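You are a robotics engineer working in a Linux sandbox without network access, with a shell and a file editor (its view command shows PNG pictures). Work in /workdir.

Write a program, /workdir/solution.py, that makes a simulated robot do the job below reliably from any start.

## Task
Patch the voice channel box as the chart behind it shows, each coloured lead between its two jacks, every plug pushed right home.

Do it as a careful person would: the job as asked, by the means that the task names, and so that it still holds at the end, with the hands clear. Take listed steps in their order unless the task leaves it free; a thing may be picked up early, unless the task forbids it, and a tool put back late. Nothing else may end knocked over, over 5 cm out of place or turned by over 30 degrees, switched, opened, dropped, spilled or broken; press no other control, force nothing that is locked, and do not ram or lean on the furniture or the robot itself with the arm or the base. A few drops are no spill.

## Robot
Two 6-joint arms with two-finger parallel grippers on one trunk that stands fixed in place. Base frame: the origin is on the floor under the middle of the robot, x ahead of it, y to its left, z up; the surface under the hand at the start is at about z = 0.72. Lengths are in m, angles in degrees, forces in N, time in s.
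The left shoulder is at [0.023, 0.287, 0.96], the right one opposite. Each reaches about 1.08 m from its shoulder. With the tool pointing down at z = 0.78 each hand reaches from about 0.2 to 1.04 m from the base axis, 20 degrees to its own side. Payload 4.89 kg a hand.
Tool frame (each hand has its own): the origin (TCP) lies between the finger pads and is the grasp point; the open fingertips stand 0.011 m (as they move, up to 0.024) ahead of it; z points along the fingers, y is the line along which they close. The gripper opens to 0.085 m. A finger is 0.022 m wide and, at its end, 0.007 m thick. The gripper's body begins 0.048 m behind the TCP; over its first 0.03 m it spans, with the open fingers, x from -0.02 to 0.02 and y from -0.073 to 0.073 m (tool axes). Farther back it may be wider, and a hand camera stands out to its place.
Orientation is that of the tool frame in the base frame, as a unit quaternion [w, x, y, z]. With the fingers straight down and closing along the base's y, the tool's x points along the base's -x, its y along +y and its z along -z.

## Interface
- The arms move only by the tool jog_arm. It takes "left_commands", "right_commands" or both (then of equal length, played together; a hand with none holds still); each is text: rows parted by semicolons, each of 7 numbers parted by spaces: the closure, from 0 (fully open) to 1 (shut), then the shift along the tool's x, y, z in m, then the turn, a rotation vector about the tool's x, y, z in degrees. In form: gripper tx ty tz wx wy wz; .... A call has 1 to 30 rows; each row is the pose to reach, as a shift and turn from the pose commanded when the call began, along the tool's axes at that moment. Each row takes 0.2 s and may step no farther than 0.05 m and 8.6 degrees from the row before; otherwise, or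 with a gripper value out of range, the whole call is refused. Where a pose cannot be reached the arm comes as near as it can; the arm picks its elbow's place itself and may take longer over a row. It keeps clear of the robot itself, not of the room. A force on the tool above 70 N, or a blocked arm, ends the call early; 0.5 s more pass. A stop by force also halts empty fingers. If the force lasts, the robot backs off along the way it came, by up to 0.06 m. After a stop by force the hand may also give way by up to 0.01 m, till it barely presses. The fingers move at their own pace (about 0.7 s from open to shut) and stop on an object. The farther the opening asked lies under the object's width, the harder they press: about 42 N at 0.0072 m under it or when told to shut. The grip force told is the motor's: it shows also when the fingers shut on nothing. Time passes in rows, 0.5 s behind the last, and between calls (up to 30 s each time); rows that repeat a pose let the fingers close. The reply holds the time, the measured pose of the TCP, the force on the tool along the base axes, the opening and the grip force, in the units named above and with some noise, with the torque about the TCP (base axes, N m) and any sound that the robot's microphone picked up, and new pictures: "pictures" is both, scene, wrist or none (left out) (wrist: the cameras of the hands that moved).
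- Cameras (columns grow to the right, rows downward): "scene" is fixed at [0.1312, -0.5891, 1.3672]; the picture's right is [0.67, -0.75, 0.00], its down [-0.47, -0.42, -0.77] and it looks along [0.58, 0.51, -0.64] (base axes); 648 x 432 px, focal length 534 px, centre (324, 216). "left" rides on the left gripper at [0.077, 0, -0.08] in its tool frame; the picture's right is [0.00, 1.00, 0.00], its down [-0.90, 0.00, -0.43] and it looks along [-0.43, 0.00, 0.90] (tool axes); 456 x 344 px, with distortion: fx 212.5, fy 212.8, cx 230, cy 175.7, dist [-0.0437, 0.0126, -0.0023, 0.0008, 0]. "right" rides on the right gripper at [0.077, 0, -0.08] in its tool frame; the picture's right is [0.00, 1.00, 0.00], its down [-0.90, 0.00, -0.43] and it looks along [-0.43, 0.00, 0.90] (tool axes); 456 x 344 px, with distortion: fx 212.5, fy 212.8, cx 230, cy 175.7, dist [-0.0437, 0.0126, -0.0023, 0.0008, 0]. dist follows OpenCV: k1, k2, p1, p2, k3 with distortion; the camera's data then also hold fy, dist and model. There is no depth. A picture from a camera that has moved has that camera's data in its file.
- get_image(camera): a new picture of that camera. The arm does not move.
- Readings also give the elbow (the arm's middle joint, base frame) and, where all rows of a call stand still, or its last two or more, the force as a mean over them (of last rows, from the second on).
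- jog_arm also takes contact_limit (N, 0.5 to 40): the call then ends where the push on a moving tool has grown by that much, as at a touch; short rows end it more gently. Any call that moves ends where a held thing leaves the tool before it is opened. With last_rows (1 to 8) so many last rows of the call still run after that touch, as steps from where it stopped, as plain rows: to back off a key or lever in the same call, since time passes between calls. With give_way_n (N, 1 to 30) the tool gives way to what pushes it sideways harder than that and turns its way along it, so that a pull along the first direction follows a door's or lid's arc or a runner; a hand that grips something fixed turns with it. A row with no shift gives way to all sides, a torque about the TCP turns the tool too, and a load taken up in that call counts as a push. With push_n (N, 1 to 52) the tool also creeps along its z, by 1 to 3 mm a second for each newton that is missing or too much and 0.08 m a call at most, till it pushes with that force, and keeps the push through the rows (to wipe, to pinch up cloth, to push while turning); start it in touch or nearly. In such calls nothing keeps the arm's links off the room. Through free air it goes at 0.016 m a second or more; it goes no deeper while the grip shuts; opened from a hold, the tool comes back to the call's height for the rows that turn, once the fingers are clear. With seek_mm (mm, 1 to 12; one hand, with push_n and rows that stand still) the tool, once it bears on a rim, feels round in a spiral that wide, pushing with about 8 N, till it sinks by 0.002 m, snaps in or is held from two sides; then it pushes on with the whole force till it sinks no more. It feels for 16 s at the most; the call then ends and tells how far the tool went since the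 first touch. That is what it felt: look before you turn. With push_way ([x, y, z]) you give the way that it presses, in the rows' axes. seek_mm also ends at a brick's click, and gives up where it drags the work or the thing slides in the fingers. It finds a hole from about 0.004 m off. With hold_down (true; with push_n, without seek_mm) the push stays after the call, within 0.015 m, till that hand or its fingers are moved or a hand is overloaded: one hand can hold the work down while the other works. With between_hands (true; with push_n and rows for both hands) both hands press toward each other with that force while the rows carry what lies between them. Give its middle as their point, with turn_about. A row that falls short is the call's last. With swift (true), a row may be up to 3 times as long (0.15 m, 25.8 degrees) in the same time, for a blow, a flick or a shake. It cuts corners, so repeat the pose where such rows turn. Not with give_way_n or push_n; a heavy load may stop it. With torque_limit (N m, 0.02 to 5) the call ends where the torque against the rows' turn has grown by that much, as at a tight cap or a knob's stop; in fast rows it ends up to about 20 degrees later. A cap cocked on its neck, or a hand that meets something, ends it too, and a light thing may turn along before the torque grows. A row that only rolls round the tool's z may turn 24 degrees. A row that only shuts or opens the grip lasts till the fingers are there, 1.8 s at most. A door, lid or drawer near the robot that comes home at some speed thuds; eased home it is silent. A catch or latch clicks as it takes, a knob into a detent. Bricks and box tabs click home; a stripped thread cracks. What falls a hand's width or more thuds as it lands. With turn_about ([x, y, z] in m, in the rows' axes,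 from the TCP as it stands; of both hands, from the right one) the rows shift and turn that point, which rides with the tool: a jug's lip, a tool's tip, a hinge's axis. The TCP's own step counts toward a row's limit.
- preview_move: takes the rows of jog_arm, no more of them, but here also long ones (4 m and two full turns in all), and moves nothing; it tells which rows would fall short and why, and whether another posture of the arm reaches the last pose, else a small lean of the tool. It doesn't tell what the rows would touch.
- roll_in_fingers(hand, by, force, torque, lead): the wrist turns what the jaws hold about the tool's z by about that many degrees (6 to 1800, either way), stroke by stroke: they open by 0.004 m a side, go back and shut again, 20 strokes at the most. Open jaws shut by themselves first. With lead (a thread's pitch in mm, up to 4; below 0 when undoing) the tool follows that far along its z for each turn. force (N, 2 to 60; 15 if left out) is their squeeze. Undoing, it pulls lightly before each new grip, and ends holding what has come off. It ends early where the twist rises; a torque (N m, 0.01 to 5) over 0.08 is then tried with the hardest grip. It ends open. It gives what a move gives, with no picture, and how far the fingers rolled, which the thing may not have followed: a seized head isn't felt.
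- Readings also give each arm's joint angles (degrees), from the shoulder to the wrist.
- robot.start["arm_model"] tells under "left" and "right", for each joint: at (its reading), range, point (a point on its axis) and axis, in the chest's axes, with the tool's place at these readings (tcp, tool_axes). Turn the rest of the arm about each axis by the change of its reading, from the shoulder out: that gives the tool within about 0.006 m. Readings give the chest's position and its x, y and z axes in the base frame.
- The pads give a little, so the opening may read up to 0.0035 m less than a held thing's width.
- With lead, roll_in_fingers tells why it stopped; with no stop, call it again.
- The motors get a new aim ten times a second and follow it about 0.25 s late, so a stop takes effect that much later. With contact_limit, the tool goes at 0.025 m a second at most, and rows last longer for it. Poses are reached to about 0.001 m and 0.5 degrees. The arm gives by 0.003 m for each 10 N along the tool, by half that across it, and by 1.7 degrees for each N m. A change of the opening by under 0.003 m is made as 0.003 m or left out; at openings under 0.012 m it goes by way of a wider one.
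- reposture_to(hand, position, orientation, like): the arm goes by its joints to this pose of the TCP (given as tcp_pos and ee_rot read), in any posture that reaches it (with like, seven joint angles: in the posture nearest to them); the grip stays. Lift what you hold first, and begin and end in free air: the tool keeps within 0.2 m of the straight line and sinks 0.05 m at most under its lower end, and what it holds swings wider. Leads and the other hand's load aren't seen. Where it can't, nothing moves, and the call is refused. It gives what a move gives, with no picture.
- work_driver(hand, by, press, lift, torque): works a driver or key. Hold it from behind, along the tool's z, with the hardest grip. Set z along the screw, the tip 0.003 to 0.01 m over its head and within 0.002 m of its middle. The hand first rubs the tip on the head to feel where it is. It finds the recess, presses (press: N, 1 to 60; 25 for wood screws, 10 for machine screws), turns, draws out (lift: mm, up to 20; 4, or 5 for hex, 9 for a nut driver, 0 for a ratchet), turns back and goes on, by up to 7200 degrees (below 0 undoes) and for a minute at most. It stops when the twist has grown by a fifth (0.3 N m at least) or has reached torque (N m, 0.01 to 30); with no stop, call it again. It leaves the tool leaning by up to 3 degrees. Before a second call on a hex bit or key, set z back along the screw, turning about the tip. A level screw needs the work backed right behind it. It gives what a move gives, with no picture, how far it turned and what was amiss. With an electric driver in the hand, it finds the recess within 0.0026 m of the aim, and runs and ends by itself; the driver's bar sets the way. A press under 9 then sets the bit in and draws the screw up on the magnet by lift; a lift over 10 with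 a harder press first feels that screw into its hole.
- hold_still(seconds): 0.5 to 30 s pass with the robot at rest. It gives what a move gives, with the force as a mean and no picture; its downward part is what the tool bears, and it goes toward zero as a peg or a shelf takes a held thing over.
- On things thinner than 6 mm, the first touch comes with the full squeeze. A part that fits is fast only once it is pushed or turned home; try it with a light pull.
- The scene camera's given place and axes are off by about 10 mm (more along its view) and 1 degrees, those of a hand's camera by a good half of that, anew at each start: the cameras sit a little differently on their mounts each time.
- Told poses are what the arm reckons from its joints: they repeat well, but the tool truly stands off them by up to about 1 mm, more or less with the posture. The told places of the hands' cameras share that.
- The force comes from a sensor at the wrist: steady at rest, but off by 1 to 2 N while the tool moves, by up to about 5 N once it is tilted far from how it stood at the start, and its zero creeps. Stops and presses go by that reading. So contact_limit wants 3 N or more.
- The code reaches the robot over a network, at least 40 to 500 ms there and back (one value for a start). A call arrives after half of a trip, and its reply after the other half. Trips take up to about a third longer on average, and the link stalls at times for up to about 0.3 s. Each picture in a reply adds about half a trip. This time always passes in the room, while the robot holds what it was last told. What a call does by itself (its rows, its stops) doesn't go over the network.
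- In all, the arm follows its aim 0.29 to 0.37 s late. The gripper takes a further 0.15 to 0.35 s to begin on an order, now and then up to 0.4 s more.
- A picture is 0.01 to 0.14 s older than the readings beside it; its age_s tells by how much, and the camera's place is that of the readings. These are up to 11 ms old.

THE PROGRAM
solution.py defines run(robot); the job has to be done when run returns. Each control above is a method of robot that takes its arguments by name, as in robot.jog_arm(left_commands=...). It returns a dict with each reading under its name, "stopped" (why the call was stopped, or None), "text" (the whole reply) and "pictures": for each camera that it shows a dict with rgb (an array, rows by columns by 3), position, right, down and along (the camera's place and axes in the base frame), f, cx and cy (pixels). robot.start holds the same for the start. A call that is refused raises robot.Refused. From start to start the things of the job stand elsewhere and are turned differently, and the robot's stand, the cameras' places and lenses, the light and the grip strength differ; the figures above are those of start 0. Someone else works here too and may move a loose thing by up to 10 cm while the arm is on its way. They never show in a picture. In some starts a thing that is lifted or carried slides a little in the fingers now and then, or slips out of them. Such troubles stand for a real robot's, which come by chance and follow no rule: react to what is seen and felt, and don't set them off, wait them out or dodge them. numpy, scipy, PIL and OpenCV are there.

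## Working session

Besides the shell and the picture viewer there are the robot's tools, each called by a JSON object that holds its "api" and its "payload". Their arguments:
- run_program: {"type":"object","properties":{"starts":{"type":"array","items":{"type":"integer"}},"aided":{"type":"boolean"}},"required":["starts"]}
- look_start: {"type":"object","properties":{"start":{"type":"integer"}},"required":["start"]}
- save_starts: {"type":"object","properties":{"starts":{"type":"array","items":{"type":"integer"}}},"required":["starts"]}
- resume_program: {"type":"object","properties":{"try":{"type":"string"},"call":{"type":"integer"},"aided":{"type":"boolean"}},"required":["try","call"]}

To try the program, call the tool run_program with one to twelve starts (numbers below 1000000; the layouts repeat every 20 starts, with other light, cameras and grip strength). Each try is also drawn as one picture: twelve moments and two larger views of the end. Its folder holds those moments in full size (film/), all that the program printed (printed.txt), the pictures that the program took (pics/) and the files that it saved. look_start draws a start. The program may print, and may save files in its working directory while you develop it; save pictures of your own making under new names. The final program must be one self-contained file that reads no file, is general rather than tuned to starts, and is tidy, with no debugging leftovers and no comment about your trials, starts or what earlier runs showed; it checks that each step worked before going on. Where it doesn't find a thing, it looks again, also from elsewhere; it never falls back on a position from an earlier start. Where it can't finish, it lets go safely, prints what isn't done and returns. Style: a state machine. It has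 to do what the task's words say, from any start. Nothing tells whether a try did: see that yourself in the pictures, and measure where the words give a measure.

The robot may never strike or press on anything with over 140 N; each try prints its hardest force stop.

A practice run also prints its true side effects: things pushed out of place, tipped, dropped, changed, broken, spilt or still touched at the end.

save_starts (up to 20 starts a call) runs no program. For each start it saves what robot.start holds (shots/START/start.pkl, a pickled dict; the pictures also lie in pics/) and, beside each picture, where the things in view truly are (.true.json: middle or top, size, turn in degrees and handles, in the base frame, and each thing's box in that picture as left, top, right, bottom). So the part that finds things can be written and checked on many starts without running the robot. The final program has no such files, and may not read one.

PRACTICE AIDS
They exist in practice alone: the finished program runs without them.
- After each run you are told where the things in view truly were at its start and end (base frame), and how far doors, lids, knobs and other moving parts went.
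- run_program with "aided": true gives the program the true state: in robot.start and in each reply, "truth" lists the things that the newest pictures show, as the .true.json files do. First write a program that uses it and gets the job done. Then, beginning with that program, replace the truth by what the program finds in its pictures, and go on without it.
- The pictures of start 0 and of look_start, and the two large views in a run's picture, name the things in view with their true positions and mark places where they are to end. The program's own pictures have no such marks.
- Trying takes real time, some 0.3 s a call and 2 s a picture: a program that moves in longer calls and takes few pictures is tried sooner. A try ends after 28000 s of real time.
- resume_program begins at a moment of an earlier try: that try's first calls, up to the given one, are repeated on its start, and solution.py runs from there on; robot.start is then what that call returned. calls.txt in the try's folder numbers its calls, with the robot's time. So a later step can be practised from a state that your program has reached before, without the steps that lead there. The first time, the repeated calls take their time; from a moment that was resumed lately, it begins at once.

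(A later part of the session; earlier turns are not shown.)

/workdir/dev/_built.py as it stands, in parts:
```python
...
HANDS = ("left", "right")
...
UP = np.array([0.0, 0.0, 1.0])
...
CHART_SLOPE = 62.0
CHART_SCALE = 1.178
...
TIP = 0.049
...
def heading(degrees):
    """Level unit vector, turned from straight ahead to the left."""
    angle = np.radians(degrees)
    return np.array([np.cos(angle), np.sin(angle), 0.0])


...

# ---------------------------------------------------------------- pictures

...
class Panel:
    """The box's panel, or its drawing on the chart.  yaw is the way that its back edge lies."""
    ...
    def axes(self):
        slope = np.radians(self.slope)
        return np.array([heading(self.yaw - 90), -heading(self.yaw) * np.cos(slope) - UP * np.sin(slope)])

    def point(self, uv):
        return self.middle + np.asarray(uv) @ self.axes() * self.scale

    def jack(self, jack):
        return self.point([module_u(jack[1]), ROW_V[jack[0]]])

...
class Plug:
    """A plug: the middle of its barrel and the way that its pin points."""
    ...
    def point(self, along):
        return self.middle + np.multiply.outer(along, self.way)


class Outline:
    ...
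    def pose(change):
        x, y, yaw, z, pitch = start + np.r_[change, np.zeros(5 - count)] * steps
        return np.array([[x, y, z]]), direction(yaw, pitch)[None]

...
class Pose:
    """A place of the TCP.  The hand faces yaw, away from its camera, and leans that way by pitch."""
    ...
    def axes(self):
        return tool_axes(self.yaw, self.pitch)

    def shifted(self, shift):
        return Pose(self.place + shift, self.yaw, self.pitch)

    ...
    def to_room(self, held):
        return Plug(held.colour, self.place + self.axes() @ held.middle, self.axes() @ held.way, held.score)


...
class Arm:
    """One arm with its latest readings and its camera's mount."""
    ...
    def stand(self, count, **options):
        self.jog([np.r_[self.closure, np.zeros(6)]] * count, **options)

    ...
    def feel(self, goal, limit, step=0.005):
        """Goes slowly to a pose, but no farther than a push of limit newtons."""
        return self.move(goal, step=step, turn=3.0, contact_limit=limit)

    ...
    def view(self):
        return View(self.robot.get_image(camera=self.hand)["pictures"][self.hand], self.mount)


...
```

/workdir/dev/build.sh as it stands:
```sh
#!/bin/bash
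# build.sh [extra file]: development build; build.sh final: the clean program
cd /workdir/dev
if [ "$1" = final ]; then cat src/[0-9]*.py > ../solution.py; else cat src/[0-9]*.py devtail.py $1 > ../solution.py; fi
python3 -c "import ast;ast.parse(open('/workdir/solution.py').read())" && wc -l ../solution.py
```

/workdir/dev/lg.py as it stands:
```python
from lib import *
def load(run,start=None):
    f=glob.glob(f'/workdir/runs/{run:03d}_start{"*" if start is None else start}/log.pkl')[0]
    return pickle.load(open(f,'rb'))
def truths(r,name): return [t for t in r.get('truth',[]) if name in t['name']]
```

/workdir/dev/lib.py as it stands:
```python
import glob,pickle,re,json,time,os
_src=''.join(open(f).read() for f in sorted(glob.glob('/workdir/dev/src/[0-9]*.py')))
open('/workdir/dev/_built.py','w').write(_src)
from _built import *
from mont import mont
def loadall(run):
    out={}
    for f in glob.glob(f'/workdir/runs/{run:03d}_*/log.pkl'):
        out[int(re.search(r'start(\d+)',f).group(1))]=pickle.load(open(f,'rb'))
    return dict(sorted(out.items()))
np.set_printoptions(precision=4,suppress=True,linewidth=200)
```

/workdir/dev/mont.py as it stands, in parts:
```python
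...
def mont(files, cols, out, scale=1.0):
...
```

```bash
cd /workdir/runs; for s in 0 18 5; do echo == $s; grep -v "find_plugs\|choose" 007_start$s/notes.txt | cut -c1-230; done; cd ../dev; cat > sh.py <<'E'
# sh.py run start tags cols scale [first last] : pictures taken in those states
from lg import *
import sys
run,start=int(sys.argv[1]),int(sys.argv[2]); tags=sys.argv[3].split(','); cols=int(sys.argv[4]); sc=float(sys.argv[5])
lo,hi=(int(sys.argv[6]),int(sys.argv[7])) if len(sys.argv)>6 else (0,10**6)
st,log=load(run,start); ims=[]
for n,tag,h,r in log:
    if (tag in tags or tags==['all']) and lo<=n<=hi and h in r.get('pictures',{}) and 'rgb' in r['pictures'][h]:
        i=np.asarray(r['pictures'][h]['rgb'])[...,::-1]
        i=np.ascontiguousarray(i[::-1,::-1]) if h!='scene' else cv2.resize(i,(456,304),interpolation=cv2.INTER_AREA)
        cv2.putText(i,f'{n} {tag} {h}',(3,14),0,0.5,(0,255,255),1); ims.append(i)
mont(ims,cols,'z.png',sc); print(len(ims))
E
python3 sh.py 7 0 measure,insert,release 4 0.85
```

```text
== 0
[0 0s] find_box None None
[3 8s] calibrate None None
[20 46s] read_chart None None
[22 51s] survey None None
[31 73s] locate blue ('OUT', 3)
[39 88s]     best_grasp (0.619,-0.351,0.726 b172 e0 s0.96) (0.614,-0.387,0.726 b172 e0 s0.96) -> right (0.619,-0.351,0.726 b172 e0 s0.96) pitch 0 yaw -8 direct False merit 0.80
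[39 88s] take blue ('OUT', 3)
[45 103s]   ! take right [0.6174, -0.3506, 0.7477] F [0.1, -0.1, 1.8] open 0.0255 lim 4  stopped in row 11 (right hand): contact
[49 111s] stage blue ('OUT', 3)
[49 111s]     resting_place (0.424,-0.100,0.726 b167 e0 s0.00)
[57 143s]   ! stage right [0.4221, -0.099, 0.7497] F [-0.3, 0.3, 0.7] open 0.0133 lim 4  stopped in row 17 (right hand): contact
[57 143s] let_go blue ('OUT', 3)
[58 144s] withdraw blue ('OUT', 3)
[59 146s] locate blue ('OUT', 3)
[67 158s]     best_grasp (0.409,-0.257,0.726 b-151 e0 s0.96) -> right (0.409,-0.257,0.726 b-151 e0 s0.96) pitch -45 yaw 29 direct True merit 1.81
[67 158s] take blue ('OUT', 3)
[73 175s]   ! take right [0.4181, -0.2516, 0.7445] F [0.3, 1.3, 2.4] open 0.0252 lim 4  stopped in row 13 (right hand): contact
[77 182s] carry blue ('OUT', 3)
[77 182s]     resting_place (0.435,-0.242,0.726 b-157 e0 s0.00)
[84 208s] measure blue ('OUT', 3)
[88 220s] insert blue ('OUT', 3)
[93 236s]   ! insert right [0.6287, -0.1485, 0.7964] F [0.3, -0.5, 0.9] open 0.0133 lim 27 snap stopped in row 28 (right hand): contact
[93 236s] release blue ('OUT', 3)
[98 249s] locate blue ('IN', 5)
[106 261s]     best_grasp (0.446,-0.194,0.726 b-158 e0 s0.96) -> right (0.446,-0.194,0.726 b-158 e0 s0.96) pitch -45 yaw 22 direct True merit 1.81
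[106 261s] take blue ('IN', 5)
[112 278s]   ! take right [0.4561, -0.1895, 0.7445] F [-0.5, 1.2, 2.1] open 0.0249 lim 4  stopped in row 13 (right hand): contact
[116 285s] carry blue ('IN', 5)
[117 291s] measure blue ('IN', 5)
[121 303s] insert blue ('IN', 5)
[126 318s]   ! insert right [0.5687, -0.2187, 0.7963] F [0.3, -0.9, 1.1] open 0.0133 lim 27 snap stopped in row 28 (right hand): contact
[126 318s] release blue ('IN', 5)
[131 330s] locate white ('OUT', 4)
[140 348s]     best_grasp (0.671,0.170,0.726 b-180 e0 s0.93) (0.671,0.134,0.726 b180 e0 s0.89) -> left (0.671,0.134,0.726 b180 e0 s0.89) pitch -35 yaw -0 direct True merit 1.67
[140 348s] take white ('OUT', 4)
[146 364s]   ! take left [0.6795, 0.134, 0.7457] F [0.7, 1.4, 3.6] open 0.0244 lim 4  stopped in row 14 (left hand): contact
[150 371s] carry white ('OUT', 4)
[150 371s]     resting_place (0.418,-0.259,0.726 b-163 e0 s0.00)
[158 406s] measure white ('OUT', 4)
[162 415s] insert white ('OUT', 4)
[167 428s]   ! insert left [0.6203, -0.1851, 0.8218] F [-0.8, -5.9, -1.5] open 0.0133 lim 27  stopped in row 15 (left hand): contact
[169 430s] finish white ('OUT', 4)
== 18
[0 0s] find_box None None
[3 5s] calibrate None None
[20 43s] read_chart None None
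[22 48s] survey None None
[31 70s] locate blue ('OUT', 3)
[39 85s]     best_grasp (0.550,-0.127,0.726 b-166 e0 s0.96) (0.542,-0.092,0.726 b-167 e0 s0.96) -> right (0.542,-0.092,0.726 b-167 e0 s0.96) pitch -45 yaw 13 direct True merit 1.76
[39 85s] take blue ('OUT', 3)
[45 102s]   ! take right [0.5534, -0.0892, 0.7446] F [0.1, 0.7, 0.9] open 0.0248 lim 4  stopped in row 14 (right hand): contact
[49 109s] carry blue ('OUT', 3)
[49 109s]     resting_place (0.560,-0.160,0.726 b-138 e0 s0.00)
[56 135s] measure blue ('OUT', 3)
[60 146s] insert blue ('OUT', 3)
[65 158s]   ! insert right [0.7132, -0.0075, 0.8267] F [0.7, -1.0, 0.8] open 0.0133 lim 27  stopped in row 14 (right hand): contact
[67 160s] finish blue ('OUT', 3)
== 5
[0 0s] find_box None None
[3 7s] calibrate None None
[20 52s] read_chart None None
[22 57s] survey None None
[31 81s] locate blue ('OUT', 3)
[39 99s]     best_grasp (0.551,-0.097,0.726 b-165 e0 s0.95) (0.560,-0.132,0.726 b-165 e0 s0.94) -> right (0.551,-0.097,0.726 b-165 e0 s0.95) pitch -31 yaw 15 direct True merit 1.64
[39 99s] take blue ('OUT', 3)
[45 118s]   ! take right [0.5588, -0.0953, 0.7464] F [0.9, 0.1, -0.6] open 0.0252 lim 4  stopped in row 14 (right hand): contact
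[49 126s] carry blue ('OUT', 3)
[49 126s]     resting_place (0.516,-0.166,0.726 b-152 e0 s0.00)
[56 155s] measure blue ('OUT', 3)
[60 168s] insert blue ('OUT', 3)
[65 185s]   ! insert right [0.6988, -0.0543, 0.794] F [1.6, -0.5, 4.0] open 0.0133 lim 27 snap stopped in row 27 (right hand): contact
[65 185s] release blue ('OUT', 3)
[70 199s] locate blue ('IN', 5)
[78 213s]     best_grasp (0.548,-0.169,0.726 b-129 e0 s0.95) -> right (0.548,-0.169,0.726 b-129 e0 s0.95) pitch -31 yaw 51 direct True merit 1.43
[78 213s] take blue ('IN', 5)
[84 233s]   ! take right [0.5524, -0.1628, 0.7464] F [0.2, -0.6, 0.7] open 0.0248 lim 4  stopped in row 13 (right hand): contact
[88 241s] carry blue ('IN', 5)
[89 247s] measure blue ('IN', 5)
[93 260s] insert blue ('IN', 5)
[98 276s]   ! insert right [0.6457, -0.1299, 0.7936] F [1.3, -0.2, 2.0] open 0.0143 lim 27 snap stopped in row 27 (right hand): contact
[98 276s] release blue ('IN', 5)
[103 290s] locate white ('OUT', 4)
[114 312s]     best_grasp (0.709,0.293,0.726 b-168 e0 s0.94) (0.716,0.258,0.726 b-168 e0 s0.89) -> left (0.716,0.258,0.726 b-168 e0 s0.89) pitch 0 yaw 12 direct False merit 0.78
[114 312s] take white ('OUT', 4)
[120 330s]   ! take left [0.7146, 0.2573, 0.747] F [-0.3, -0.8, -0.2] open 0.0252 lim 4  stopped in row 12 (left hand): contact
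[124 339s] stage white ('OUT', 4)
[124 339s]     resting_place (0.485,-0.066,0.726 b172 e0 s0.00)
[132 373s]   ! stage left [0.4827, -0.0657, 0.7479] F [-1.0, -0.8, 1.1] open 0.0133 lim 4  stopped in row 17 (left hand): contact
[132 373s] let_go white ('OUT', 4)
[133 375s] withdraw white ('OUT', 4)
[134 377s] locate white ('OUT', 4)
[143 397s]     best_grasp (0.477,-0.069,0.726 b168 e0 s0.92) -> right (0.477,-0.069,0.726 b168 e0 s0.92) pitch -45 yaw -12 direct True merit 1.80
[143 397s] take white ('OUT', 4)
[149 417s]   ! take right [0.4862, -0.071, 0.745] F [1.5, 0.5, -2.3] open 0.0252 lim 4  stopped in row 13 (right hand): contact
[153 425s] carry white ('OUT', 4)
[153 425s]     resting_place (0.486,-0.138,0.726 b-170 e0 s0.00)
[160 453s] measure white ('OUT', 4)
[164 468s] insert white ('OUT', 4)
[169 483s]   ! insert right [0.6948, -0.0899, 0.8162] F [1.9, -1.2, 3.1] open 0.0136 lim 27  stopped in row 17 (right hand): contact
[171 484s] finish white ('OUT', 4)
12
```

View /workdir/dev/z.png

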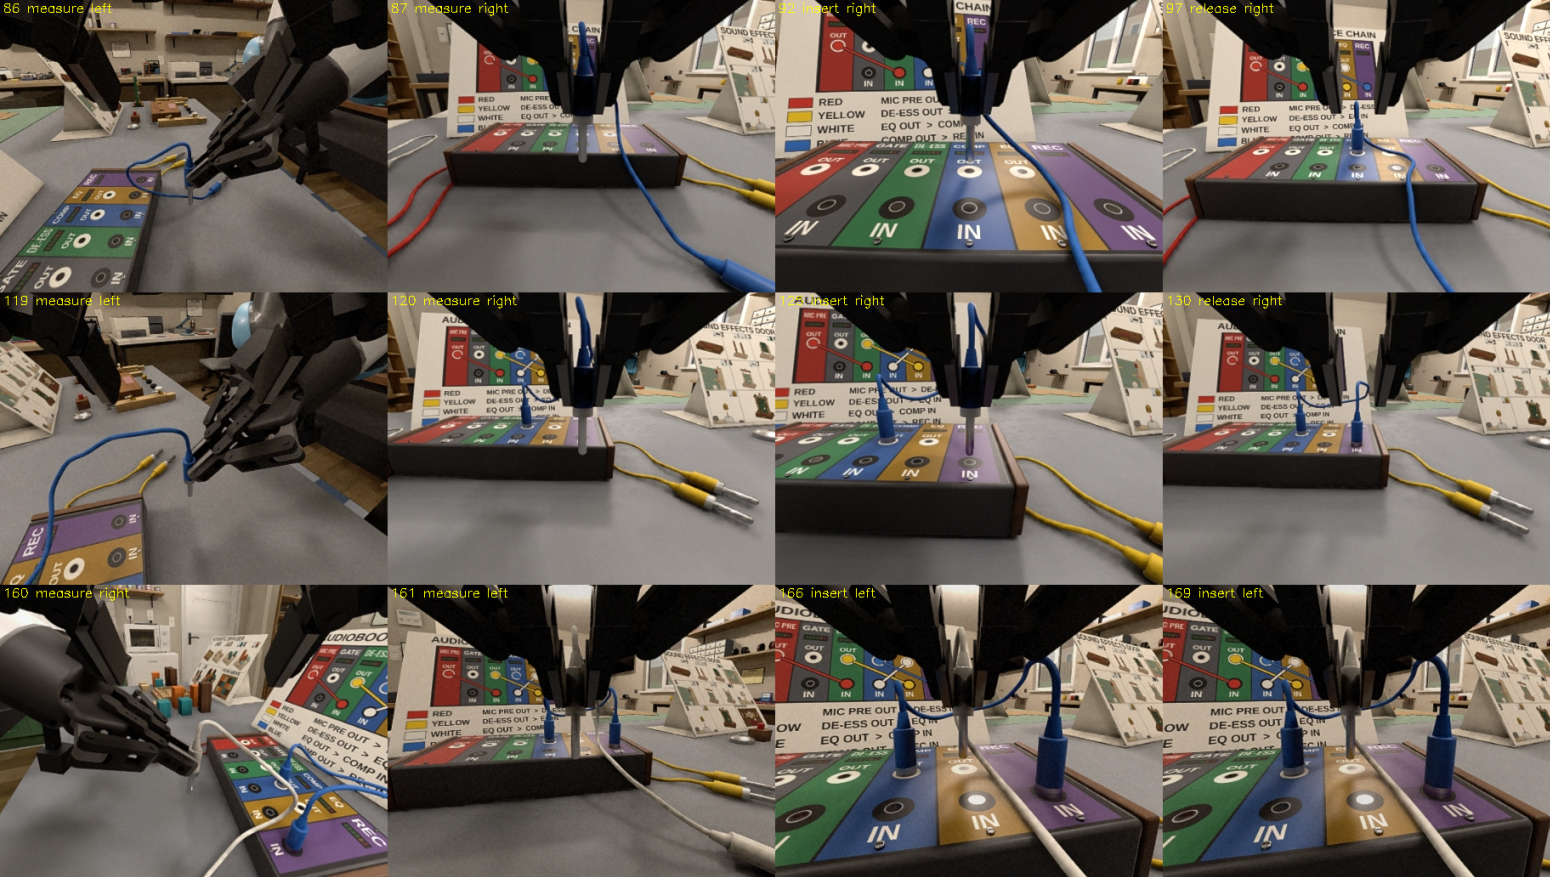

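```bash
cd /workdir/dev; cat > ih.py <<'E'
# in-hand truth vs estimate
from lg import *
import sys
run=int(sys.argv[1])
for s,(st,log) in loadall(run).items():
    for n,tag,h,r in log:
        c=r.get('ctx')
        if c and c['held'] is not None and (tag in ('measure','insert') or tag=='take' and c['arms'][h][4]<0.02) and h==c['holder']:
            a=c['arms'][h]; P=Pose(a[0],a[1],a[2]); est=P.to_room(Plug('',*c['held'])); T=truths(r,c['colour']+' jumper plug')
            if not T: continue
            t=min(T,key=lambda t:np.linalg.norm(t['centre']-est.middle)); e=(t['centre']-est.point(0.0145))*1e3
            side=P.axes()[:,1]; ex=''
            if tag=='insert':
                b=Panel(*c['box']); j=b.jack(c['jack']); ex=np.round([(t['centre']-j)@heading(P.yaw)*1e3,(t['centre']-j)@side*1e3],1)
            print(s,n,tag,c['colour'],c['jack'],'along %.1f perp %.1f side %.1f'%(e@est.way,e@np.cross(est.way,side),e@side),'tilt',t['tilt'],'yaw %.0f'%P.yaw,ex)
E
python3 ih.py 7; python3 sh.py 7 18 measure,insert,release 4 0.85; cp z.png z2.png;  python3 sh.py 7 5 measure,insert,release 4 0.85; python3 -c "
import cv2,numpy as np
cv2.imwrite('z.png',np.vstack([cv2.imread('z2.png'),cv2.imread('z.png')]))"
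```

```text
0 48 take blue ('OUT', 3) along 0.0 perp -0.5 side -0.1 tilt 90 yaw -8 
0 76 take blue ('OUT', 3) along -0.6 perp -0.5 side 0.1 tilt 90 yaw 30 
0 87 measure blue ('OUT', 3) along -1.1 perp -0.1 side 0.4 tilt 1 yaw -13 
0 92 insert blue ('OUT', 3) along -0.8 perp 0.4 side 0.5 tilt 1 yaw -13 [0.7 0.1]
0 115 take blue ('IN', 5) along -1.0 perp -0.5 side -0.4 tilt 90 yaw 21 
0 120 measure blue ('IN', 5) along -0.0 perp 0.2 side -0.3 tilt 1 yaw -13 
0 125 insert blue ('IN', 5) along -0.6 perp -1.0 side -0.2 tilt 3 yaw -13 [-0.6 -0.1]
0 149 take white ('OUT', 4) along -2.3 perp -0.5 side 0.4 tilt 90 yaw -1 
0 161 measure white ('OUT', 4) along -2.5 perp -1.5 side 0.5 tilt 7 yaw -23 
0 166 insert white ('OUT', 4) along -1.8 perp -1.7 side -0.2 tilt 7 yaw -23 [-2. -0.]
0 169 insert white ('OUT', 4) along -2.5 perp -3.1 side 0.6 tilt 10 yaw -23 [-2.4  0.9]
5 48 take blue ('OUT', 3) along -0.3 perp -0.5 side -0.0 tilt 90 yaw 15 
5 59 measure blue ('OUT', 3) along 0.3 perp -0.3 side -0.3 tilt 1 yaw -8 
5 64 insert blue ('OUT', 3) along 0.0 perp -1.0 side 0.1 tilt 1 yaw -8 [-0.5  0.2]
5 87 take blue ('IN', 5) along -0.3 perp -0.5 side -0.1 tilt 90 yaw 51 
5 92 measure blue ('IN', 5) along -0.3 perp -1.1 side -0.0 tilt 1 yaw -8 
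5 97 insert blue ('IN', 5) along -0.4 perp -0.5 side -0.3 tilt 0 yaw -8 [-0.5 -0.3]
5 123 take white ('OUT', 4) along -1.2 perp -0.5 side -0.7 tilt 90 yaw 13 
5 152 take white ('OUT', 4) along -0.9 perp -0.5 side -0.3 tilt 85 yaw -12 
5 163 measure white ('OUT', 4) along -0.5 perp -1.1 side 0.3 tilt 5 yaw -23 
5 168 insert white ('OUT', 4) along -0.3 perp -1.0 side -0.1 tilt 5 yaw -23 [-0.7 -0.4]
5 171 insert white ('OUT', 4) along -0.2 perp -1.3 side 0.3 tilt 3 yaw -23 [-1.1  0.5]
18 48 take blue ('OUT', 3) along -0.2 perp -0.5 side 0.3 tilt 90 yaw 13 
18 59 measure blue ('OUT', 3) along 0.4 perp -0.8 side -0.5 tilt 5 yaw 6 
18 64 insert blue ('OUT', 3) along 0.1 perp -0.9 side 0.4 tilt 4 yaw 5 [-1.1  0.6]
18 67 insert blue ('OUT', 3) along -0.2 perp -2.5 side 0.0 tilt 8 yaw 6 [-2.2 -0.2]
4
12
```

View /workdir/dev/z.png

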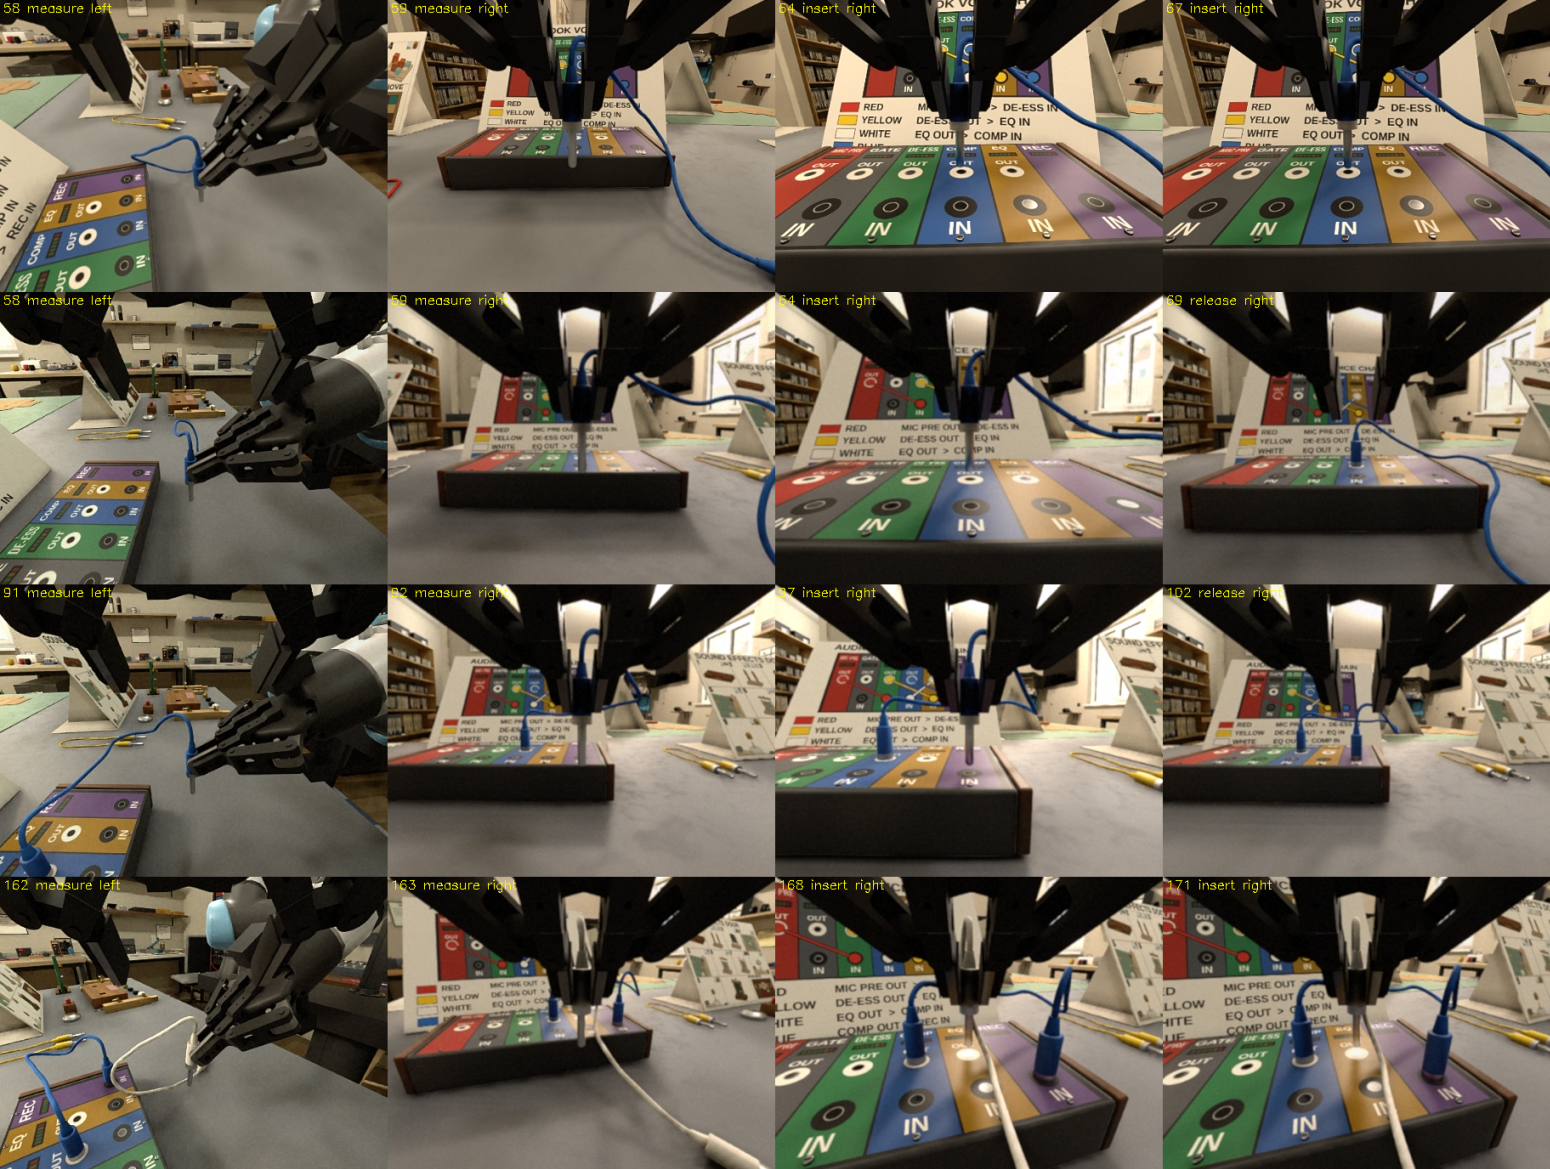

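```bash
cd /workdir/dev; cat > ih2.py <<'E'
from lg import *
import sys
run=int(sys.argv[1])
for s,(st,log) in loadall(run).items():
    c=None; line=[]
    for n,tag,h,r in log:
        if 'ctx' in r: c=r['ctx']; continue
        if c and c['held'] is not None and h==c['holder'] and abs(r[h+'_opening']-0.0135)<0.002:
            class R: start=r
            P=Arm(R,h).pose; est=P.to_room(Plug('',*c['held'])); T=truths(r,c['colour']+' jumper plug')
            if not T: line.append('-'); continue
            t=min(T,key=lambda t:np.linalg.norm(t['centre']-est.middle)); e=(t['centre']-est.point(0.0145))*1e3
            if np.linalg.norm(e)>20: continue
            line.append('%s@%.0f:%.0f(%.1f,%.1f)'%(tag[0],r['clock'],t['tilt']-np.degrees(np.arccos(abs(est.way[2]))),e@est.way,e@np.cross(est.way,P.axes()[:,1])))
        elif line and h==c['holder']: print(s,' '.join(line)); line=[]
    if line: print(s,' '.join(line))
E
python3 ih2.py 7
```

```text
0 t@111:0(-0.4,0.0) s@118:2(0.0,-0.1) s@119:2(0.2,-0.2) s@123:2(-0.6,-0.3) s@128:2(-0.7,-0.4) s@131:2(-0.7,-0.4) s@134:2(-0.2,-0.6) s@139:2(-0.2,-0.3) s@143:2(-0.2,-0.6)
0 t@179:45(-7.4,8.7) t@182:0(-0.6,-0.0) c@190:0(-1.1,0.3) c@191:0(-1.2,-0.2) c@196:1(-0.3,-0.2) c@198:1(-0.8,0.3) c@201:1(-0.8,0.2) c@204:1(-1.0,0.2) c@208:1(-1.1,-0.1) i@224:1(-0.2,0.6) i@228:-0(-0.5,0.2) i@230:0(-0.8,0.4) i@236:-2(-1.3,0.4)
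0 t@281:0(-1.4,-0.4) t@285:0(-0.2,0.0) c@291:1(-0.0,0.2) i@305:-0(-0.5,0.1) i@310:3(-0.7,-1.0) i@311:3(-0.6,-1.0) i@318:-1(-0.8,-0.1)
0 t@367:10(-1.3,-3.2) t@371:0(-2.4,-0.5) c@378:0(-2.3,0.3) c@380:0(-2.3,0.1) c@385:1(-2.4,0.4) c@391:3(-1.9,-0.5) c@395:3(-2.6,-0.5) c@398:3(-2.5,-1.0) c@401:3(-1.9,-1.2) c@406:7(-2.5,-1.5) i@418:7(-2.4,-1.1) i@423:7(-1.9,-1.7) i@424:7(-1.8,-1.7) i@428:6(-2.2,-2.0) i@430:10(-2.5,-3.1) f@435:10(-2.1,-2.4)
5 t@126:0(-0.2,0.3) c@133:0(0.1,-0.4) c@135:0(0.0,-0.4) c@140:1(-0.2,-0.2) c@144:1(-0.0,-0.8) c@146:1(-0.0,-0.9) c@150:1(0.3,0.2) c@155:1(0.3,-0.3) i@171:1(0.1,-0.5) i@176:1(0.3,-0.2) i@178:1(0.0,-1.0) i@185:-1(-0.5,-0.8)
5 t@236:0(0.4,-0.5) t@241:0(-0.7,-0.4) c@247:1(-0.3,-1.1) i@262:1(-0.7,-0.9) i@267:-0(-0.4,-0.5) i@269:-0(-0.4,-0.5) i@276:-0(-1.4,-0.8)
5 t@334:31(-3.2,-8.4) t@339:0(-1.4,-0.6) s@346:0(-1.2,0.4) s@348:0(-1.2,-0.4) s@352:0(-0.3,0.6) s@358:0(-1.0,0.2) s@361:0(-1.0,0.2) s@365:0(-1.0,-0.2) s@369:0(-0.8,-0.3) s@373:0(-1.6,-0.6)
5 t@420:40(-8.1,9.5) t@425:-5(-0.9,-0.9) c@432:-5(-0.6,-1.3) c@434:-5(-0.7,-0.6) c@439:5(-0.5,-1.0) c@442:5(-1.1,-1.0) c@445:5(-1.1,-0.9) c@449:5(-0.4,-0.7) c@453:5(-0.5,-1.1) i@471:4(-0.3,-1.3) i@476:5(-0.4,-1.3) i@478:5(-0.3,-1.0) i@483:3(-0.2,-1.3) i@484:2(-0.2,-1.3) f@490:-4(-0.6,-1.7)
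18 t@109:0(-0.8,-0.7) c@116:0(0.2,-0.0) c@117:0(0.1,0.2) c@122:1(-0.5,-0.4) c@125:5(0.4,-0.8) c@128:5(0.4,-0.8) c@131:5(-0.1,-1.5) c@135:5(0.4,-0.8) i@149:5(-0.1,-0.8) i@154:5(0.0,-1.0) i@155:4(0.1,-0.9) i@158:5(-0.1,-2.2) i@160:8(-0.2,-2.5) f@165:8(-0.6,-2.2)
```

```bash
cd /workdir/dev; cat > resume.py <<'E'
import glob
def restore(job, run):
    """Takes the job's state from the newest picture before the resumed moment."""
    start = job.arms['left'].robot.start
    for f in glob.glob(f'/workdir/runs/{run:03d}_*/log.pkl'):
        st, log = pickle.load(open(f, 'rb'))
        hit = [k for k, e in enumerate(log) if e[3].get('clock') == start.get('clock') and e[3].get('left_tcp_pos') == start.get('left_tcp_pos') and e[3].get('right_tcp_pos') == start.get('right_tcp_pos')]
        if hit: break
    else: raise RuntimeError('no match')
    c = [e[3]['ctx'] for e in log[:hit[-1] + 2] if 'ctx' in e[3]][-1]
    job.colour, job.jack = c['colour'], c['jack']
    job.room.seated = dict(c['seated']); job.room.box = Panel(*c['box']); job.room.chart = Panel(*c['chart'], CHART_SLOPE, CHART_SCALE)
    job.wiring = {'blue':[('OUT',3),('IN',5)],'white':[('OUT',4),('IN',3)],'yellow':[('OUT',2),('IN',4)],'red':[('OUT',0),('IN',2)]}
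    for h, a in job.arms.items():
        a.mount = c['arms'][h][3]; a.closure = 1.0 if a.opening < 0.017 else float(np.clip(1 - a.opening / 0.085, 0, 1))
    job.arm = job.arms[c['holder']]; job.held = c['held'] and Plug(job.colour, *c['held'])
def report(job, tag):
    arm = job.arm; r = [e[3] for e in arm.robot.log if 'clock' in e[3]][-1]; h = arm.hand
    j = job.room.box.jack(job.jack); est = arm.pose.to_room(job.held); f = heading(arm.pose.yaw); side = heading(arm.pose.yaw + 90)
    T = [t for t in r.get('truth', []) if t['name'] == job.colour + ' jumper plug']
    t = min(T, key=lambda t: np.linalg.norm(t['centre'] - j)) if T else None
    F = np.array(r.get(h + '_mean force', r[h + '_force'])); M = np.array(r[h + '_torque']); tip = est.point(TIP) - j
    print(f"{tag:8s} t{r['clock']:.0f} tip {tip@f*1e3:5.1f} {tip@side*1e3:5.1f} {tip[2]*1e3:5.1f} pitch {arm.pose.pitch:.1f} F {F@f:5.1f} {F@side:5.1f} {F[2]:5.1f} M {M@side:5.2f} op {arm.opening*1e3:.1f}",
          t and f"true c {(t['centre']-j)@f*1e3:.1f} {(t['centre']-j)[2]*1e3:.1f} tilt {t['tilt']}", arm.heard, (arm.stopped or '')[:20], [v for k, v in r.items() if 'went' in k], file=arm.robot.notes)
E
cat resume.py - > x2.py <<'E'
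def dev_first(job):
    restore(job, 7); arm = job.arm
    arm.stand(3); report(job, 'start')
    arm.feel(arm.pose.shifted(-UP*0.014), 4, 0.002); report(job, 'touch')
    arm.stand(4, push_n=25, seek_mm=8, push_way=[float(v) for v in -UP @ arm.axes]); report(job, 'seek')
    print(job.arms['left'].robot.log[-1][3].keys(), file=arm.robot.notes)
    arm.stand(3); report(job, 'end'); arm.view()
E
./build.sh x2.py; for s in 0 5 18; do tail -8 ../runs/007_start$s/calls.txt | tr '\n' ';'; echo; done
```

```text
1238 ../solution.py
163 418.2 s jog_arm;164 422.9 s jog_arm;165 424.3 s jog_arm;166 424.4 s get_image;167 428.1 s jog_arm;168 429.5 s jog_arm;169 429.6 s get_image;170 435.4 s jog_arm;
165 471.2 s jog_arm;166 476.3 s jog_arm;167 477.9 s jog_arm;168 478.3 s get_image;169 482.8 s jog_arm;170 484.4 s jog_arm;171 484.8 s get_image;172 489.9 s jog_arm;
61 148.9 s jog_arm;62 153.6 s jog_arm;63 154.9 s jog_arm;64 155.0 s get_image;65 158.4 s jog_arm;66 159.8 s jog_arm;67 159.9 s get_image;68 165.1 s jog_arm;
```

{"api": "resume_program", "payload": {"try": "007_start18", "call": 63, "aided": true}}

```text
start 18: the program ran to its end; ended at 155 s after 0 calls; force stops 0; side effects: jumper blue a is still touched; picture: runs/008_start18/film.png
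truly, at the start (base frame, m): red jumper lead middle [0.588, 0.215, 0.723]; red jumper plug middle [0.484, 0.163, 0.727], turned -72.0 degrees; red jumper plug middle [0.473, 0.198, 0.727], turned -72.0 degrees; yellow jumper lead middle [0.723, -0.372, 0.723]; yellow jumper plug middle [0.627, -0.307, 0.727], turned -116.0 degrees; yellow jumper plug middle [0.61, -0.339, 0.727], turned -116.0 degrees; white jumper lead middle [0.597, 0.324, 0.723]; white jumper plug middle [0.492, 0.273, 0.727], turned -73.0 degrees; white jumper plug middle [0.481, 0.308, 0.727], turned -73.0 degrees; blue jumper lead middle [0.638, -0.13, 0.723]; blue jumper plug middle [0.528, -0.095, 0.727], turned -77.0 degrees; blue jumper plug middle [0.536, -0.13, 0.727], turned -77.0 degrees; low diffuser block middle [0.585, 0.425, 0.747], turned -87.0 degrees; low diffuser block middle [0.66, 0.425, 0.747], turned -88.0 degrees; tall diffuser block middle [0.735, 0.425, 0.772], turned -94.0 degrees; medium diffuser block middle [0.66, 0.5, 0.76], turned -87.0 degrees
truly, at the end (base frame, m): red jumper lead middle [0.588, 0.215, 0.723]; red jumper plug middle [0.484, 0.163, 0.727], turned -72.0 degrees; red jumper plug middle [0.473, 0.198, 0.727], turned -72.0 degrees; yellow jumper lead middle [0.723, -0.372, 0.723]; yellow jumper plug middle [0.627, -0.307, 0.727], turned -116.0 degrees; yellow jumper plug middle [0.61, -0.339, 0.727], turned -116.0 degrees; white jumper lead middle [0.597, 0.324, 0.723]; white jumper plug middle [0.492, 0.273, 0.727], turned -73.0 degrees; white jumper plug middle [0.481, 0.308, 0.727], turned -73.0 degrees; blue jumper lead middle [0.702, -0.099, 0.792]; blue jumper plug middle [0.73, -0.006, 0.808], turned -84.0 degrees; blue jumper plug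 middle [0.571, -0.175, 0.727], turned -46.0 degrees; voice channel box middle [0.727, 0.014, 0.743], turned -84.0 degrees; voice chain chart middle [0.934, 0.023, 0.853], turned -91.0 degrees; low diffuser block middle [0.585, 0.425, 0.747], turned -87.0 degrees; short diffuser block middle [0.585, 0.5, 0.735], turned -94.0 degrees
Traceback (most recent call last):
  File "solution.py", line 1194, in run
    state = globals().get('dev_first', lambda j: j.find_box)(job)
  File "solution.py", line 1233, in dev_first
    restore(job, 7); arm = job.arm
    ~~~~~~~^^^^^^^^
  File "solution.py", line 1216, in restore
    else: raise RuntimeError('no match')
          ^^^^^^^^^^^^^^^^^^^^^^^^^^^^^^
RuntimeError: no match

seated 0 t 0 {}
```

{"api": "resume_program", "payload": {"try": "007_start5", "call": 167, "aided": true}}

```text
start 5: the program ran to its end; ended at 478 s after 0 calls; force stops 0; side effects: jumper white a is still touched; picture: runs/009_start5/film.png
truly, at the start (base frame, m): red jumper lead middle [0.661, 0.218, 0.723]; red jumper plug middle [0.572, 0.155, 0.727], turned -51.0 degrees; red jumper plug middle [0.549, 0.183, 0.727], turned -51.0 degrees; yellow jumper lead middle [0.814, -0.395, 0.723]; yellow jumper plug middle [0.702, -0.365, 0.727], turned -96.0 degrees; yellow jumper plug middle [0.698, -0.401, 0.727], turned -96.0 degrees; white jumper lead middle [0.812, 0.297, 0.723]; white jumper plug middle [0.704, 0.256, 0.727], turned -78.0 degrees; white jumper plug middle [0.696, 0.291, 0.727], turned -78.0 degrees; blue jumper lead middle [0.624, -0.158, 0.724]; blue jumper plug middle [0.537, -0.101, 0.727], turned -75.0 degrees; blue jumper plug middle [0.546, -0.135, 0.727], turned -75.0 degrees; tall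 diffuser block middle [0.785, 0.375, 0.772], turned -94.0 degrees; low diffuser block middle [0.71, 0.375, 0.747], turned -88.0 degrees; low diffuser block middle [0.635, 0.375, 0.747], turned -87.0 degrees; medium diffuser block middle [0.71, 0.45, 0.76], turned -87.0 degrees
truly, at the end (base frame, m): red jumper lead middle [0.661, 0.218, 0.723]; red jumper plug middle [0.572, 0.155, 0.727], turned -51.0 degrees; red jumper plug middle [0.549, 0.183, 0.727], turned -51.0 degrees; yellow jumper lead middle [0.814, -0.395, 0.723]; yellow jumper plug middle [0.702, -0.365, 0.727], turned -96.0 degrees; yellow jumper plug middle [0.698, -0.401, 0.727], turned -96.0 degrees; white jumper lead middle [0.658, -0.095, 0.787]; white jumper plug middle [0.712, -0.098, 0.808], turned -109.0 degrees; white jumper plug middle [0.497, -0.117, 0.728], turned 122.0 degrees; blue jumper lead middle [0.718, -0.148, 0.811]; blue jumper plug middle [0.719, -0.057, 0.772], turned -99.0 degrees; blue jumper plug middle [0.666, -0.133, 0.772], turned -121.0 degrees; voice channel box middle [0.72, -0.037, 0.743], turned -98.0 degrees; voice chain chart middle [0.968, -0.022, 0.853], turned -91.0 degrees; low diffuser block middle [0.635, 0.375, 0.747], turned -87.0 degrees; short diffuser block middle [0.635, 0.45, 0.735], turned -94.0 degrees
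Traceback (most recent call last):
  File "solution.py", line 1194, in run
    state = globals().get('dev_first', lambda j: j.find_box)(job)
  File "solution.py", line 1233, in dev_first
    restore(job, 7); arm = job.arm
    ~~~~~~~^^^^^^^^
  File "solution.py", line 1216, in restore
    else: raise RuntimeError('no match')
          ^^^^^^^^^^^^^^^^^^^^^^^^^^^^^^
RuntimeError: no match

seated 0 t 0 {}
```

{"api": "resume_program", "payload": {"try": "007_start0", "call": 165, "aided": true}}

```text
start 0: the program ran to its end; ended at 424 s after 0 calls; force stops 0; side effects: jumper white a is still touched; picture: runs/010_start0/film.png
truly, at the start (base frame, m): red jumper lead middle [0.598, 0.035, 0.723]; red jumper plug middle [0.481, 0.042, 0.727], turned -120.0 degrees; red jumper plug middle [0.498, 0.073, 0.727], turned -120.0 degrees; yellow jumper lead middle [0.602, -0.305, 0.723]; yellow jumper plug middle [0.491, -0.329, 0.727], turned -62.0 degrees; yellow jumper plug middle [0.508, -0.36, 0.727], turned -62.0 degrees; white jumper lead middle [0.772, 0.152, 0.723]; white jumper plug middle [0.657, 0.134, 0.727], turned -90.0 degrees; white jumper plug middle [0.657, 0.17, 0.727], turned -90.0 degrees; blue jumper lead middle [0.717, -0.383, 0.723]; blue jumper plug middle [0.605, -0.35, 0.727], turned -98.0 degrees; blue jumper plug middle [0.6, -0.386, 0.727], turned -98.0 degrees; low diffuser block middle [0.585, 0.275, 0.747], turned -87.0 degrees; low diffuser block middle [0.66, 0.275, 0.747], turned -88.0 degrees; tall diffuser block middle [0.735, 0.275, 0.772], turned -94.0 degrees; medium diffuser block middle [0.66, 0.35, 0.76], turned -87.0 degrees
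truly, at the end (base frame, m): red jumper lead middle [0.598, 0.035, 0.723]; red jumper plug middle [0.481, 0.042, 0.727], turned -120.0 degrees; red jumper plug middle [0.498, 0.073, 0.727], turned -120.0 degrees; yellow jumper lead middle [0.602, -0.305, 0.723]; yellow jumper plug middle [0.491, -0.329, 0.727], turned -62.0 degrees; yellow jumper plug middle [0.508, -0.36, 0.727], turned -62.0 degrees; white jumper lead middle [0.591, -0.199, 0.787]; white jumper plug middle [0.636, -0.192, 0.811], turned -113.0 degrees; white jumper plug middle [0.433, -0.239, 0.728], turned 128.0 degrees; blue jumper lead middle [0.661, -0.215, 0.819]; blue jumper plug middle [0.588, -0.223, 0.772], turned 31.0 degrees; voice channel box middle [0.65, -0.133, 0.743], turned -103.0 degrees; voice chain chart middle [0.901, -0.108, 0.853], turned -91.0 degrees; hinge post middle [0.451, -0.627, 0.741], turned -90.0 degrees; china door knob middle [0.37, -0.7, 0.733], turned -90.0 degrees
Traceback (most recent call last):
  File "solution.py", line 1194, in run
    state = globals().get('dev_first', lambda j: j.find_box)(job)
  File "solution.py", line 1233, in dev_first
    restore(job, 7); arm = job.arm
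    ~~~~~~~^^^^^^^^
  File "solution.py", line 1216, in restore
    else: raise RuntimeError('no match')
          ^^^^^^^^^^^^^^^^^^^^^^^^^^^^^^
RuntimeError: no match

seated 0 t 0 {}
```

```bash
cd /workdir/runs; for d in $(ls | tail -3); do echo == $d; cut -c1-250 $d/notes.txt | grep -v dict_keys; done
```

```text
== 008_start18
Traceback (most recent call last):
  File "solution.py", line 1194, in run
    state = globals().get('dev_first', lambda j: j.find_box)(job)
  File "solution.py", line 1233, in dev_first
    restore(job, 7); arm = job.arm
    ~~~~~~~^^^^^^^^
  File "solution.py", line 1216, in restore
    else: raise RuntimeError('no match')
          ^^^^^^^^^^^^^^^^^^^^^^^^^^^^^^
RuntimeError: no match
== 009_start5
Traceback (most recent call last):
  File "solution.py", line 1194, in run
    state = globals().get('dev_first', lambda j: j.find_box)(job)
  File "solution.py", line 1233, in dev_first
    restore(job, 7); arm = job.arm
    ~~~~~~~^^^^^^^^
  File "solution.py", line 1216, in restore
    else: raise RuntimeError('no match')
          ^^^^^^^^^^^^^^^^^^^^^^^^^^^^^^
RuntimeError: no match
== 010_start0
Traceback (most recent call last):
  File "solution.py", line 1194, in run
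    state = globals().get('dev_first', lambda j: j.find_box)(job)
  File "solution.py", line 1233, in dev_first
    restore(job, 7); arm = job.arm
    ~~~~~~~^^^^^^^^
  File "solution.py", line 1216, in restore
    else: raise RuntimeError('no match')
          ^^^^^^^^^^^^^^^^^^^^^^^^^^^^^^
RuntimeError: no match
```

```bash
cd /workdir/dev; python3 - <<'E'
s=open('resume.py').read()
s=s.replace("e[3].get('clock') == start.get('clock') and e[3].get('left_tcp_pos') == start.get('left_tcp_pos') and e[3].get('right_tcp_pos') == start.get('right_tcp_pos')]",
"abs(e[3].get('clock', -9) - start['clock']) < 0.8 and all(np.allclose(e[3][h + '_tcp_pos'], start[h + '_tcp_pos'], atol=0.002) for h in HANDS)]")
open('resume.py','w').write(s)
s2=open('x2.py').read(); open('x2.py','w').write(s+s2[s2.index('def dev_first'):])
E
./build.sh x2.py; python3 -c "
import pickle
st,_=pickle.load(open('../runs/008_start18/log.pkl','rb')); print(st['clock'],st['right_tcp_pos'])
st,l=pickle.load(open('../runs/007_start18/log.pkl','rb')); print(l[62][3]['clock'],l[62][3]['right_tcp_pos'])"
```

```text
1238 ../solution.py
154.9 [0.712, -0.0081, 0.8342]
154.9 [0.7118, -0.0082, 0.8344]
```

{"api": "resume_program", "payload": {"try": "007_start18", "call": 63, "aided": true}}

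```text
start 18: the program ran to its end; ended at 177 s after 5 calls; force stops 0; side effects: jumper blue a is still touched; picture: runs/011_start18/film.png
truly, at the start (base frame, m): red jumper lead middle [0.588, 0.215, 0.723]; red jumper plug middle [0.484, 0.163, 0.727], turned -72.0 degrees; red jumper plug middle [0.473, 0.198, 0.727], turned -72.0 degrees; yellow jumper lead middle [0.723, -0.372, 0.723]; yellow jumper plug middle [0.627, -0.307, 0.727], turned -116.0 degrees; yellow jumper plug middle [0.61, -0.339, 0.727], turned -116.0 degrees; white jumper lead middle [0.597, 0.324, 0.723]; white jumper plug middle [0.492, 0.273, 0.727], turned -73.0 degrees; white jumper plug middle [0.481, 0.308, 0.727], turned -73.0 degrees; blue jumper lead middle [0.638, -0.13, 0.723]; blue jumper plug middle [0.528, -0.095, 0.727], turned -77.0 degrees; blue jumper plug middle [0.536, -0.13, 0.727], turned -77.0 degrees; low diffuser block middle [0.585, 0.425, 0.747], turned -87.0 degrees; low diffuser block middle [0.66, 0.425, 0.747], turned -88.0 degrees; tall diffuser block middle [0.735, 0.425, 0.772], turned -94.0 degrees; medium diffuser block middle [0.66, 0.5, 0.76], turned -87.0 degrees
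truly, at the end (base frame, m): red jumper lead middle [0.588, 0.215, 0.723]; red jumper plug middle [0.484, 0.163, 0.727], turned -72.0 degrees; red jumper plug middle [0.473, 0.198, 0.727], turned -72.0 degrees; yellow jumper lead middle [0.723, -0.372, 0.723]; yellow jumper plug middle [0.627, -0.307, 0.727], turned -116.0 degrees; yellow jumper plug middle [0.61, -0.339, 0.727], turned -116.0 degrees; white jumper lead middle [0.597, 0.324, 0.723]; white jumper plug middle [0.492, 0.273, 0.727], turned -73.0 degrees; white jumper plug middle [0.481, 0.308, 0.727], turned -73.0 degrees; blue jumper lead middle [0.705, -0.094, 0.788]; blue jumper plug middle [0.728, -0.001, 0.801], turned -82.0 degrees; blue jumper plug middle [0.572, -0.175, 0.727], turned -48.0 degrees; voice channel box middle [0.727, 0.014, 0.743], turned -84.0 degrees; voice chain chart middle [0.934, 0.023, 0.853], turned -91.0 degrees; low diffuser block middle [0.585, 0.425, 0.747], turned -87.0 degrees; short diffuser block middle [0.585, 0.5, 0.735], turned -94.0 degrees
seated 0 t 177 {}
```

{"api": "resume_program", "payload": {"try": "007_start0", "call": 165, "aided": true}}

```text
start 0: the program ran to its end; ended at 447 s after 5 calls; force stops 0; side effects: jumper white a is still touched; picture: runs/012_start0/film.png
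truly, at the start (base frame, m): red jumper lead middle [0.598, 0.035, 0.723]; red jumper plug middle [0.481, 0.042, 0.727], turned -120.0 degrees; red jumper plug middle [0.498, 0.073, 0.727], turned -120.0 degrees; yellow jumper lead middle [0.602, -0.305, 0.723]; yellow jumper plug middle [0.491, -0.329, 0.727], turned -62.0 degrees; yellow jumper plug middle [0.508, -0.36, 0.727], turned -62.0 degrees; white jumper lead middle [0.772, 0.152, 0.723]; white jumper plug middle [0.657, 0.134, 0.727], turned -90.0 degrees; white jumper plug middle [0.657, 0.17, 0.727], turned -90.0 degrees; blue jumper lead middle [0.717, -0.383, 0.723]; blue jumper plug middle [0.605, -0.35, 0.727], turned -98.0 degrees; blue jumper plug middle [0.6, -0.386, 0.727], turned -98.0 degrees; low diffuser block middle [0.585, 0.275, 0.747], turned -87.0 degrees; low diffuser block middle [0.66, 0.275, 0.747], turned -88.0 degrees; tall diffuser block middle [0.735, 0.275, 0.772], turned -94.0 degrees; medium diffuser block middle [0.66, 0.35, 0.76], turned -87.0 degrees
truly, at the end (base frame, m): red jumper lead middle [0.598, 0.035, 0.723]; red jumper plug middle [0.481, 0.042, 0.727], turned -120.0 degrees; red jumper plug middle [0.498, 0.073, 0.727], turned -120.0 degrees; yellow jumper lead middle [0.602, -0.305, 0.723]; yellow jumper plug middle [0.491, -0.329, 0.727], turned -62.0 degrees; yellow jumper plug middle [0.508, -0.36, 0.727], turned -62.0 degrees; white jumper lead middle [0.594, -0.197, 0.783]; white jumper plug middle [0.641, -0.189, 0.801], turned -111.0 degrees; white jumper plug middle [0.433, -0.237, 0.728], turned 125.0 degrees; blue jumper lead middle [0.661, -0.215, 0.819]; blue jumper plug middle [0.588, -0.223, 0.772], turned 31.0 degrees; blue jumper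 plug middle [0.648, -0.153, 0.772], turned -104.0 degrees; voice channel box middle [0.65, -0.133, 0.743], turned -103.0 degrees; voice chain chart middle [0.901, -0.108, 0.853], turned -91.0 degrees; hinge post middle [0.451, -0.627, 0.741], turned -90.0 degrees; china door knob middle [0.37, -0.7, 0.733], turned -90.0 degrees
seated 2 t 447 {}
```

```bash
cd /workdir/runs; for d in $(ls | tail -2); do echo == $d; cut -c1-250 $d/notes.txt | grep -v dict_keys; done
```

```text
== 011_start18
start    t156 tip   0.1   0.6   7.7 pitch 44.9 F   0.3  -1.0  -0.1 M  0.12 op 13.3 true c -1.1 42.3 tilt 4   []
[2 158s]   !  right [0.7119, -0.0082, 0.8278] F [0.7, -0.8, 1.1] open 0.0133 lim 4  stopped in row 7 (right hand): contact
touch    t158 tip  -0.2   0.5   1.3 pitch 44.9 F   0.6  -0.9   1.1 M  0.08 op 13.3 true c -1.1 35.3 tilt 5  stopped in row 7 (ri []
seek     t176 tip  -0.4   7.0  -1.4 pitch 45.2 F   1.0  -1.8   7.8 M  0.17 op 13.7 true c -2.5 35.3 tilt 8   [[-0.001, 0.0061, -0.0027]]
end      t177 tip  -0.2   7.2  -1.5 pitch 45.2 F  -2.2  -6.3   7.0 M  0.19 op 13.7 true c -2.5 35.3 tilt 8   []
== 012_start0
start    t426 tip  -0.3   0.1   8.1 pitch 55.0 F   0.5  -6.0  -2.2 M -0.20 op 13.3 true c -2.0 44.5 tilt 7   []
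[2 428s]   !  left [0.6193, -0.185, 0.8229] F [-1.3, -5.8, -1.4] open 0.0133 lim 4  stopped in row 9 (left hand): contact
touch    t428 tip   0.3  -0.4  -1.7 pitch 55.1 F   1.1  -5.8  -1.4 M -0.17 op 13.3 true c -1.1 34.5 tilt 7  stopped in row 9 (le []
seek     t445 tip   4.4   4.5  -3.8 pitch 55.2 F   0.9  -6.3   5.6 M -0.13 op 13.3 true c 1.5 34.5 tilt 11   [[0.0055, 0.002, -0.002]]
end      t447 tip   4.5   4.4  -3.8 pitch 55.2 F  -3.6  -1.9   5.7 M -0.14 op 13.3 true c 1.5 34.5 tilt 11   []
```

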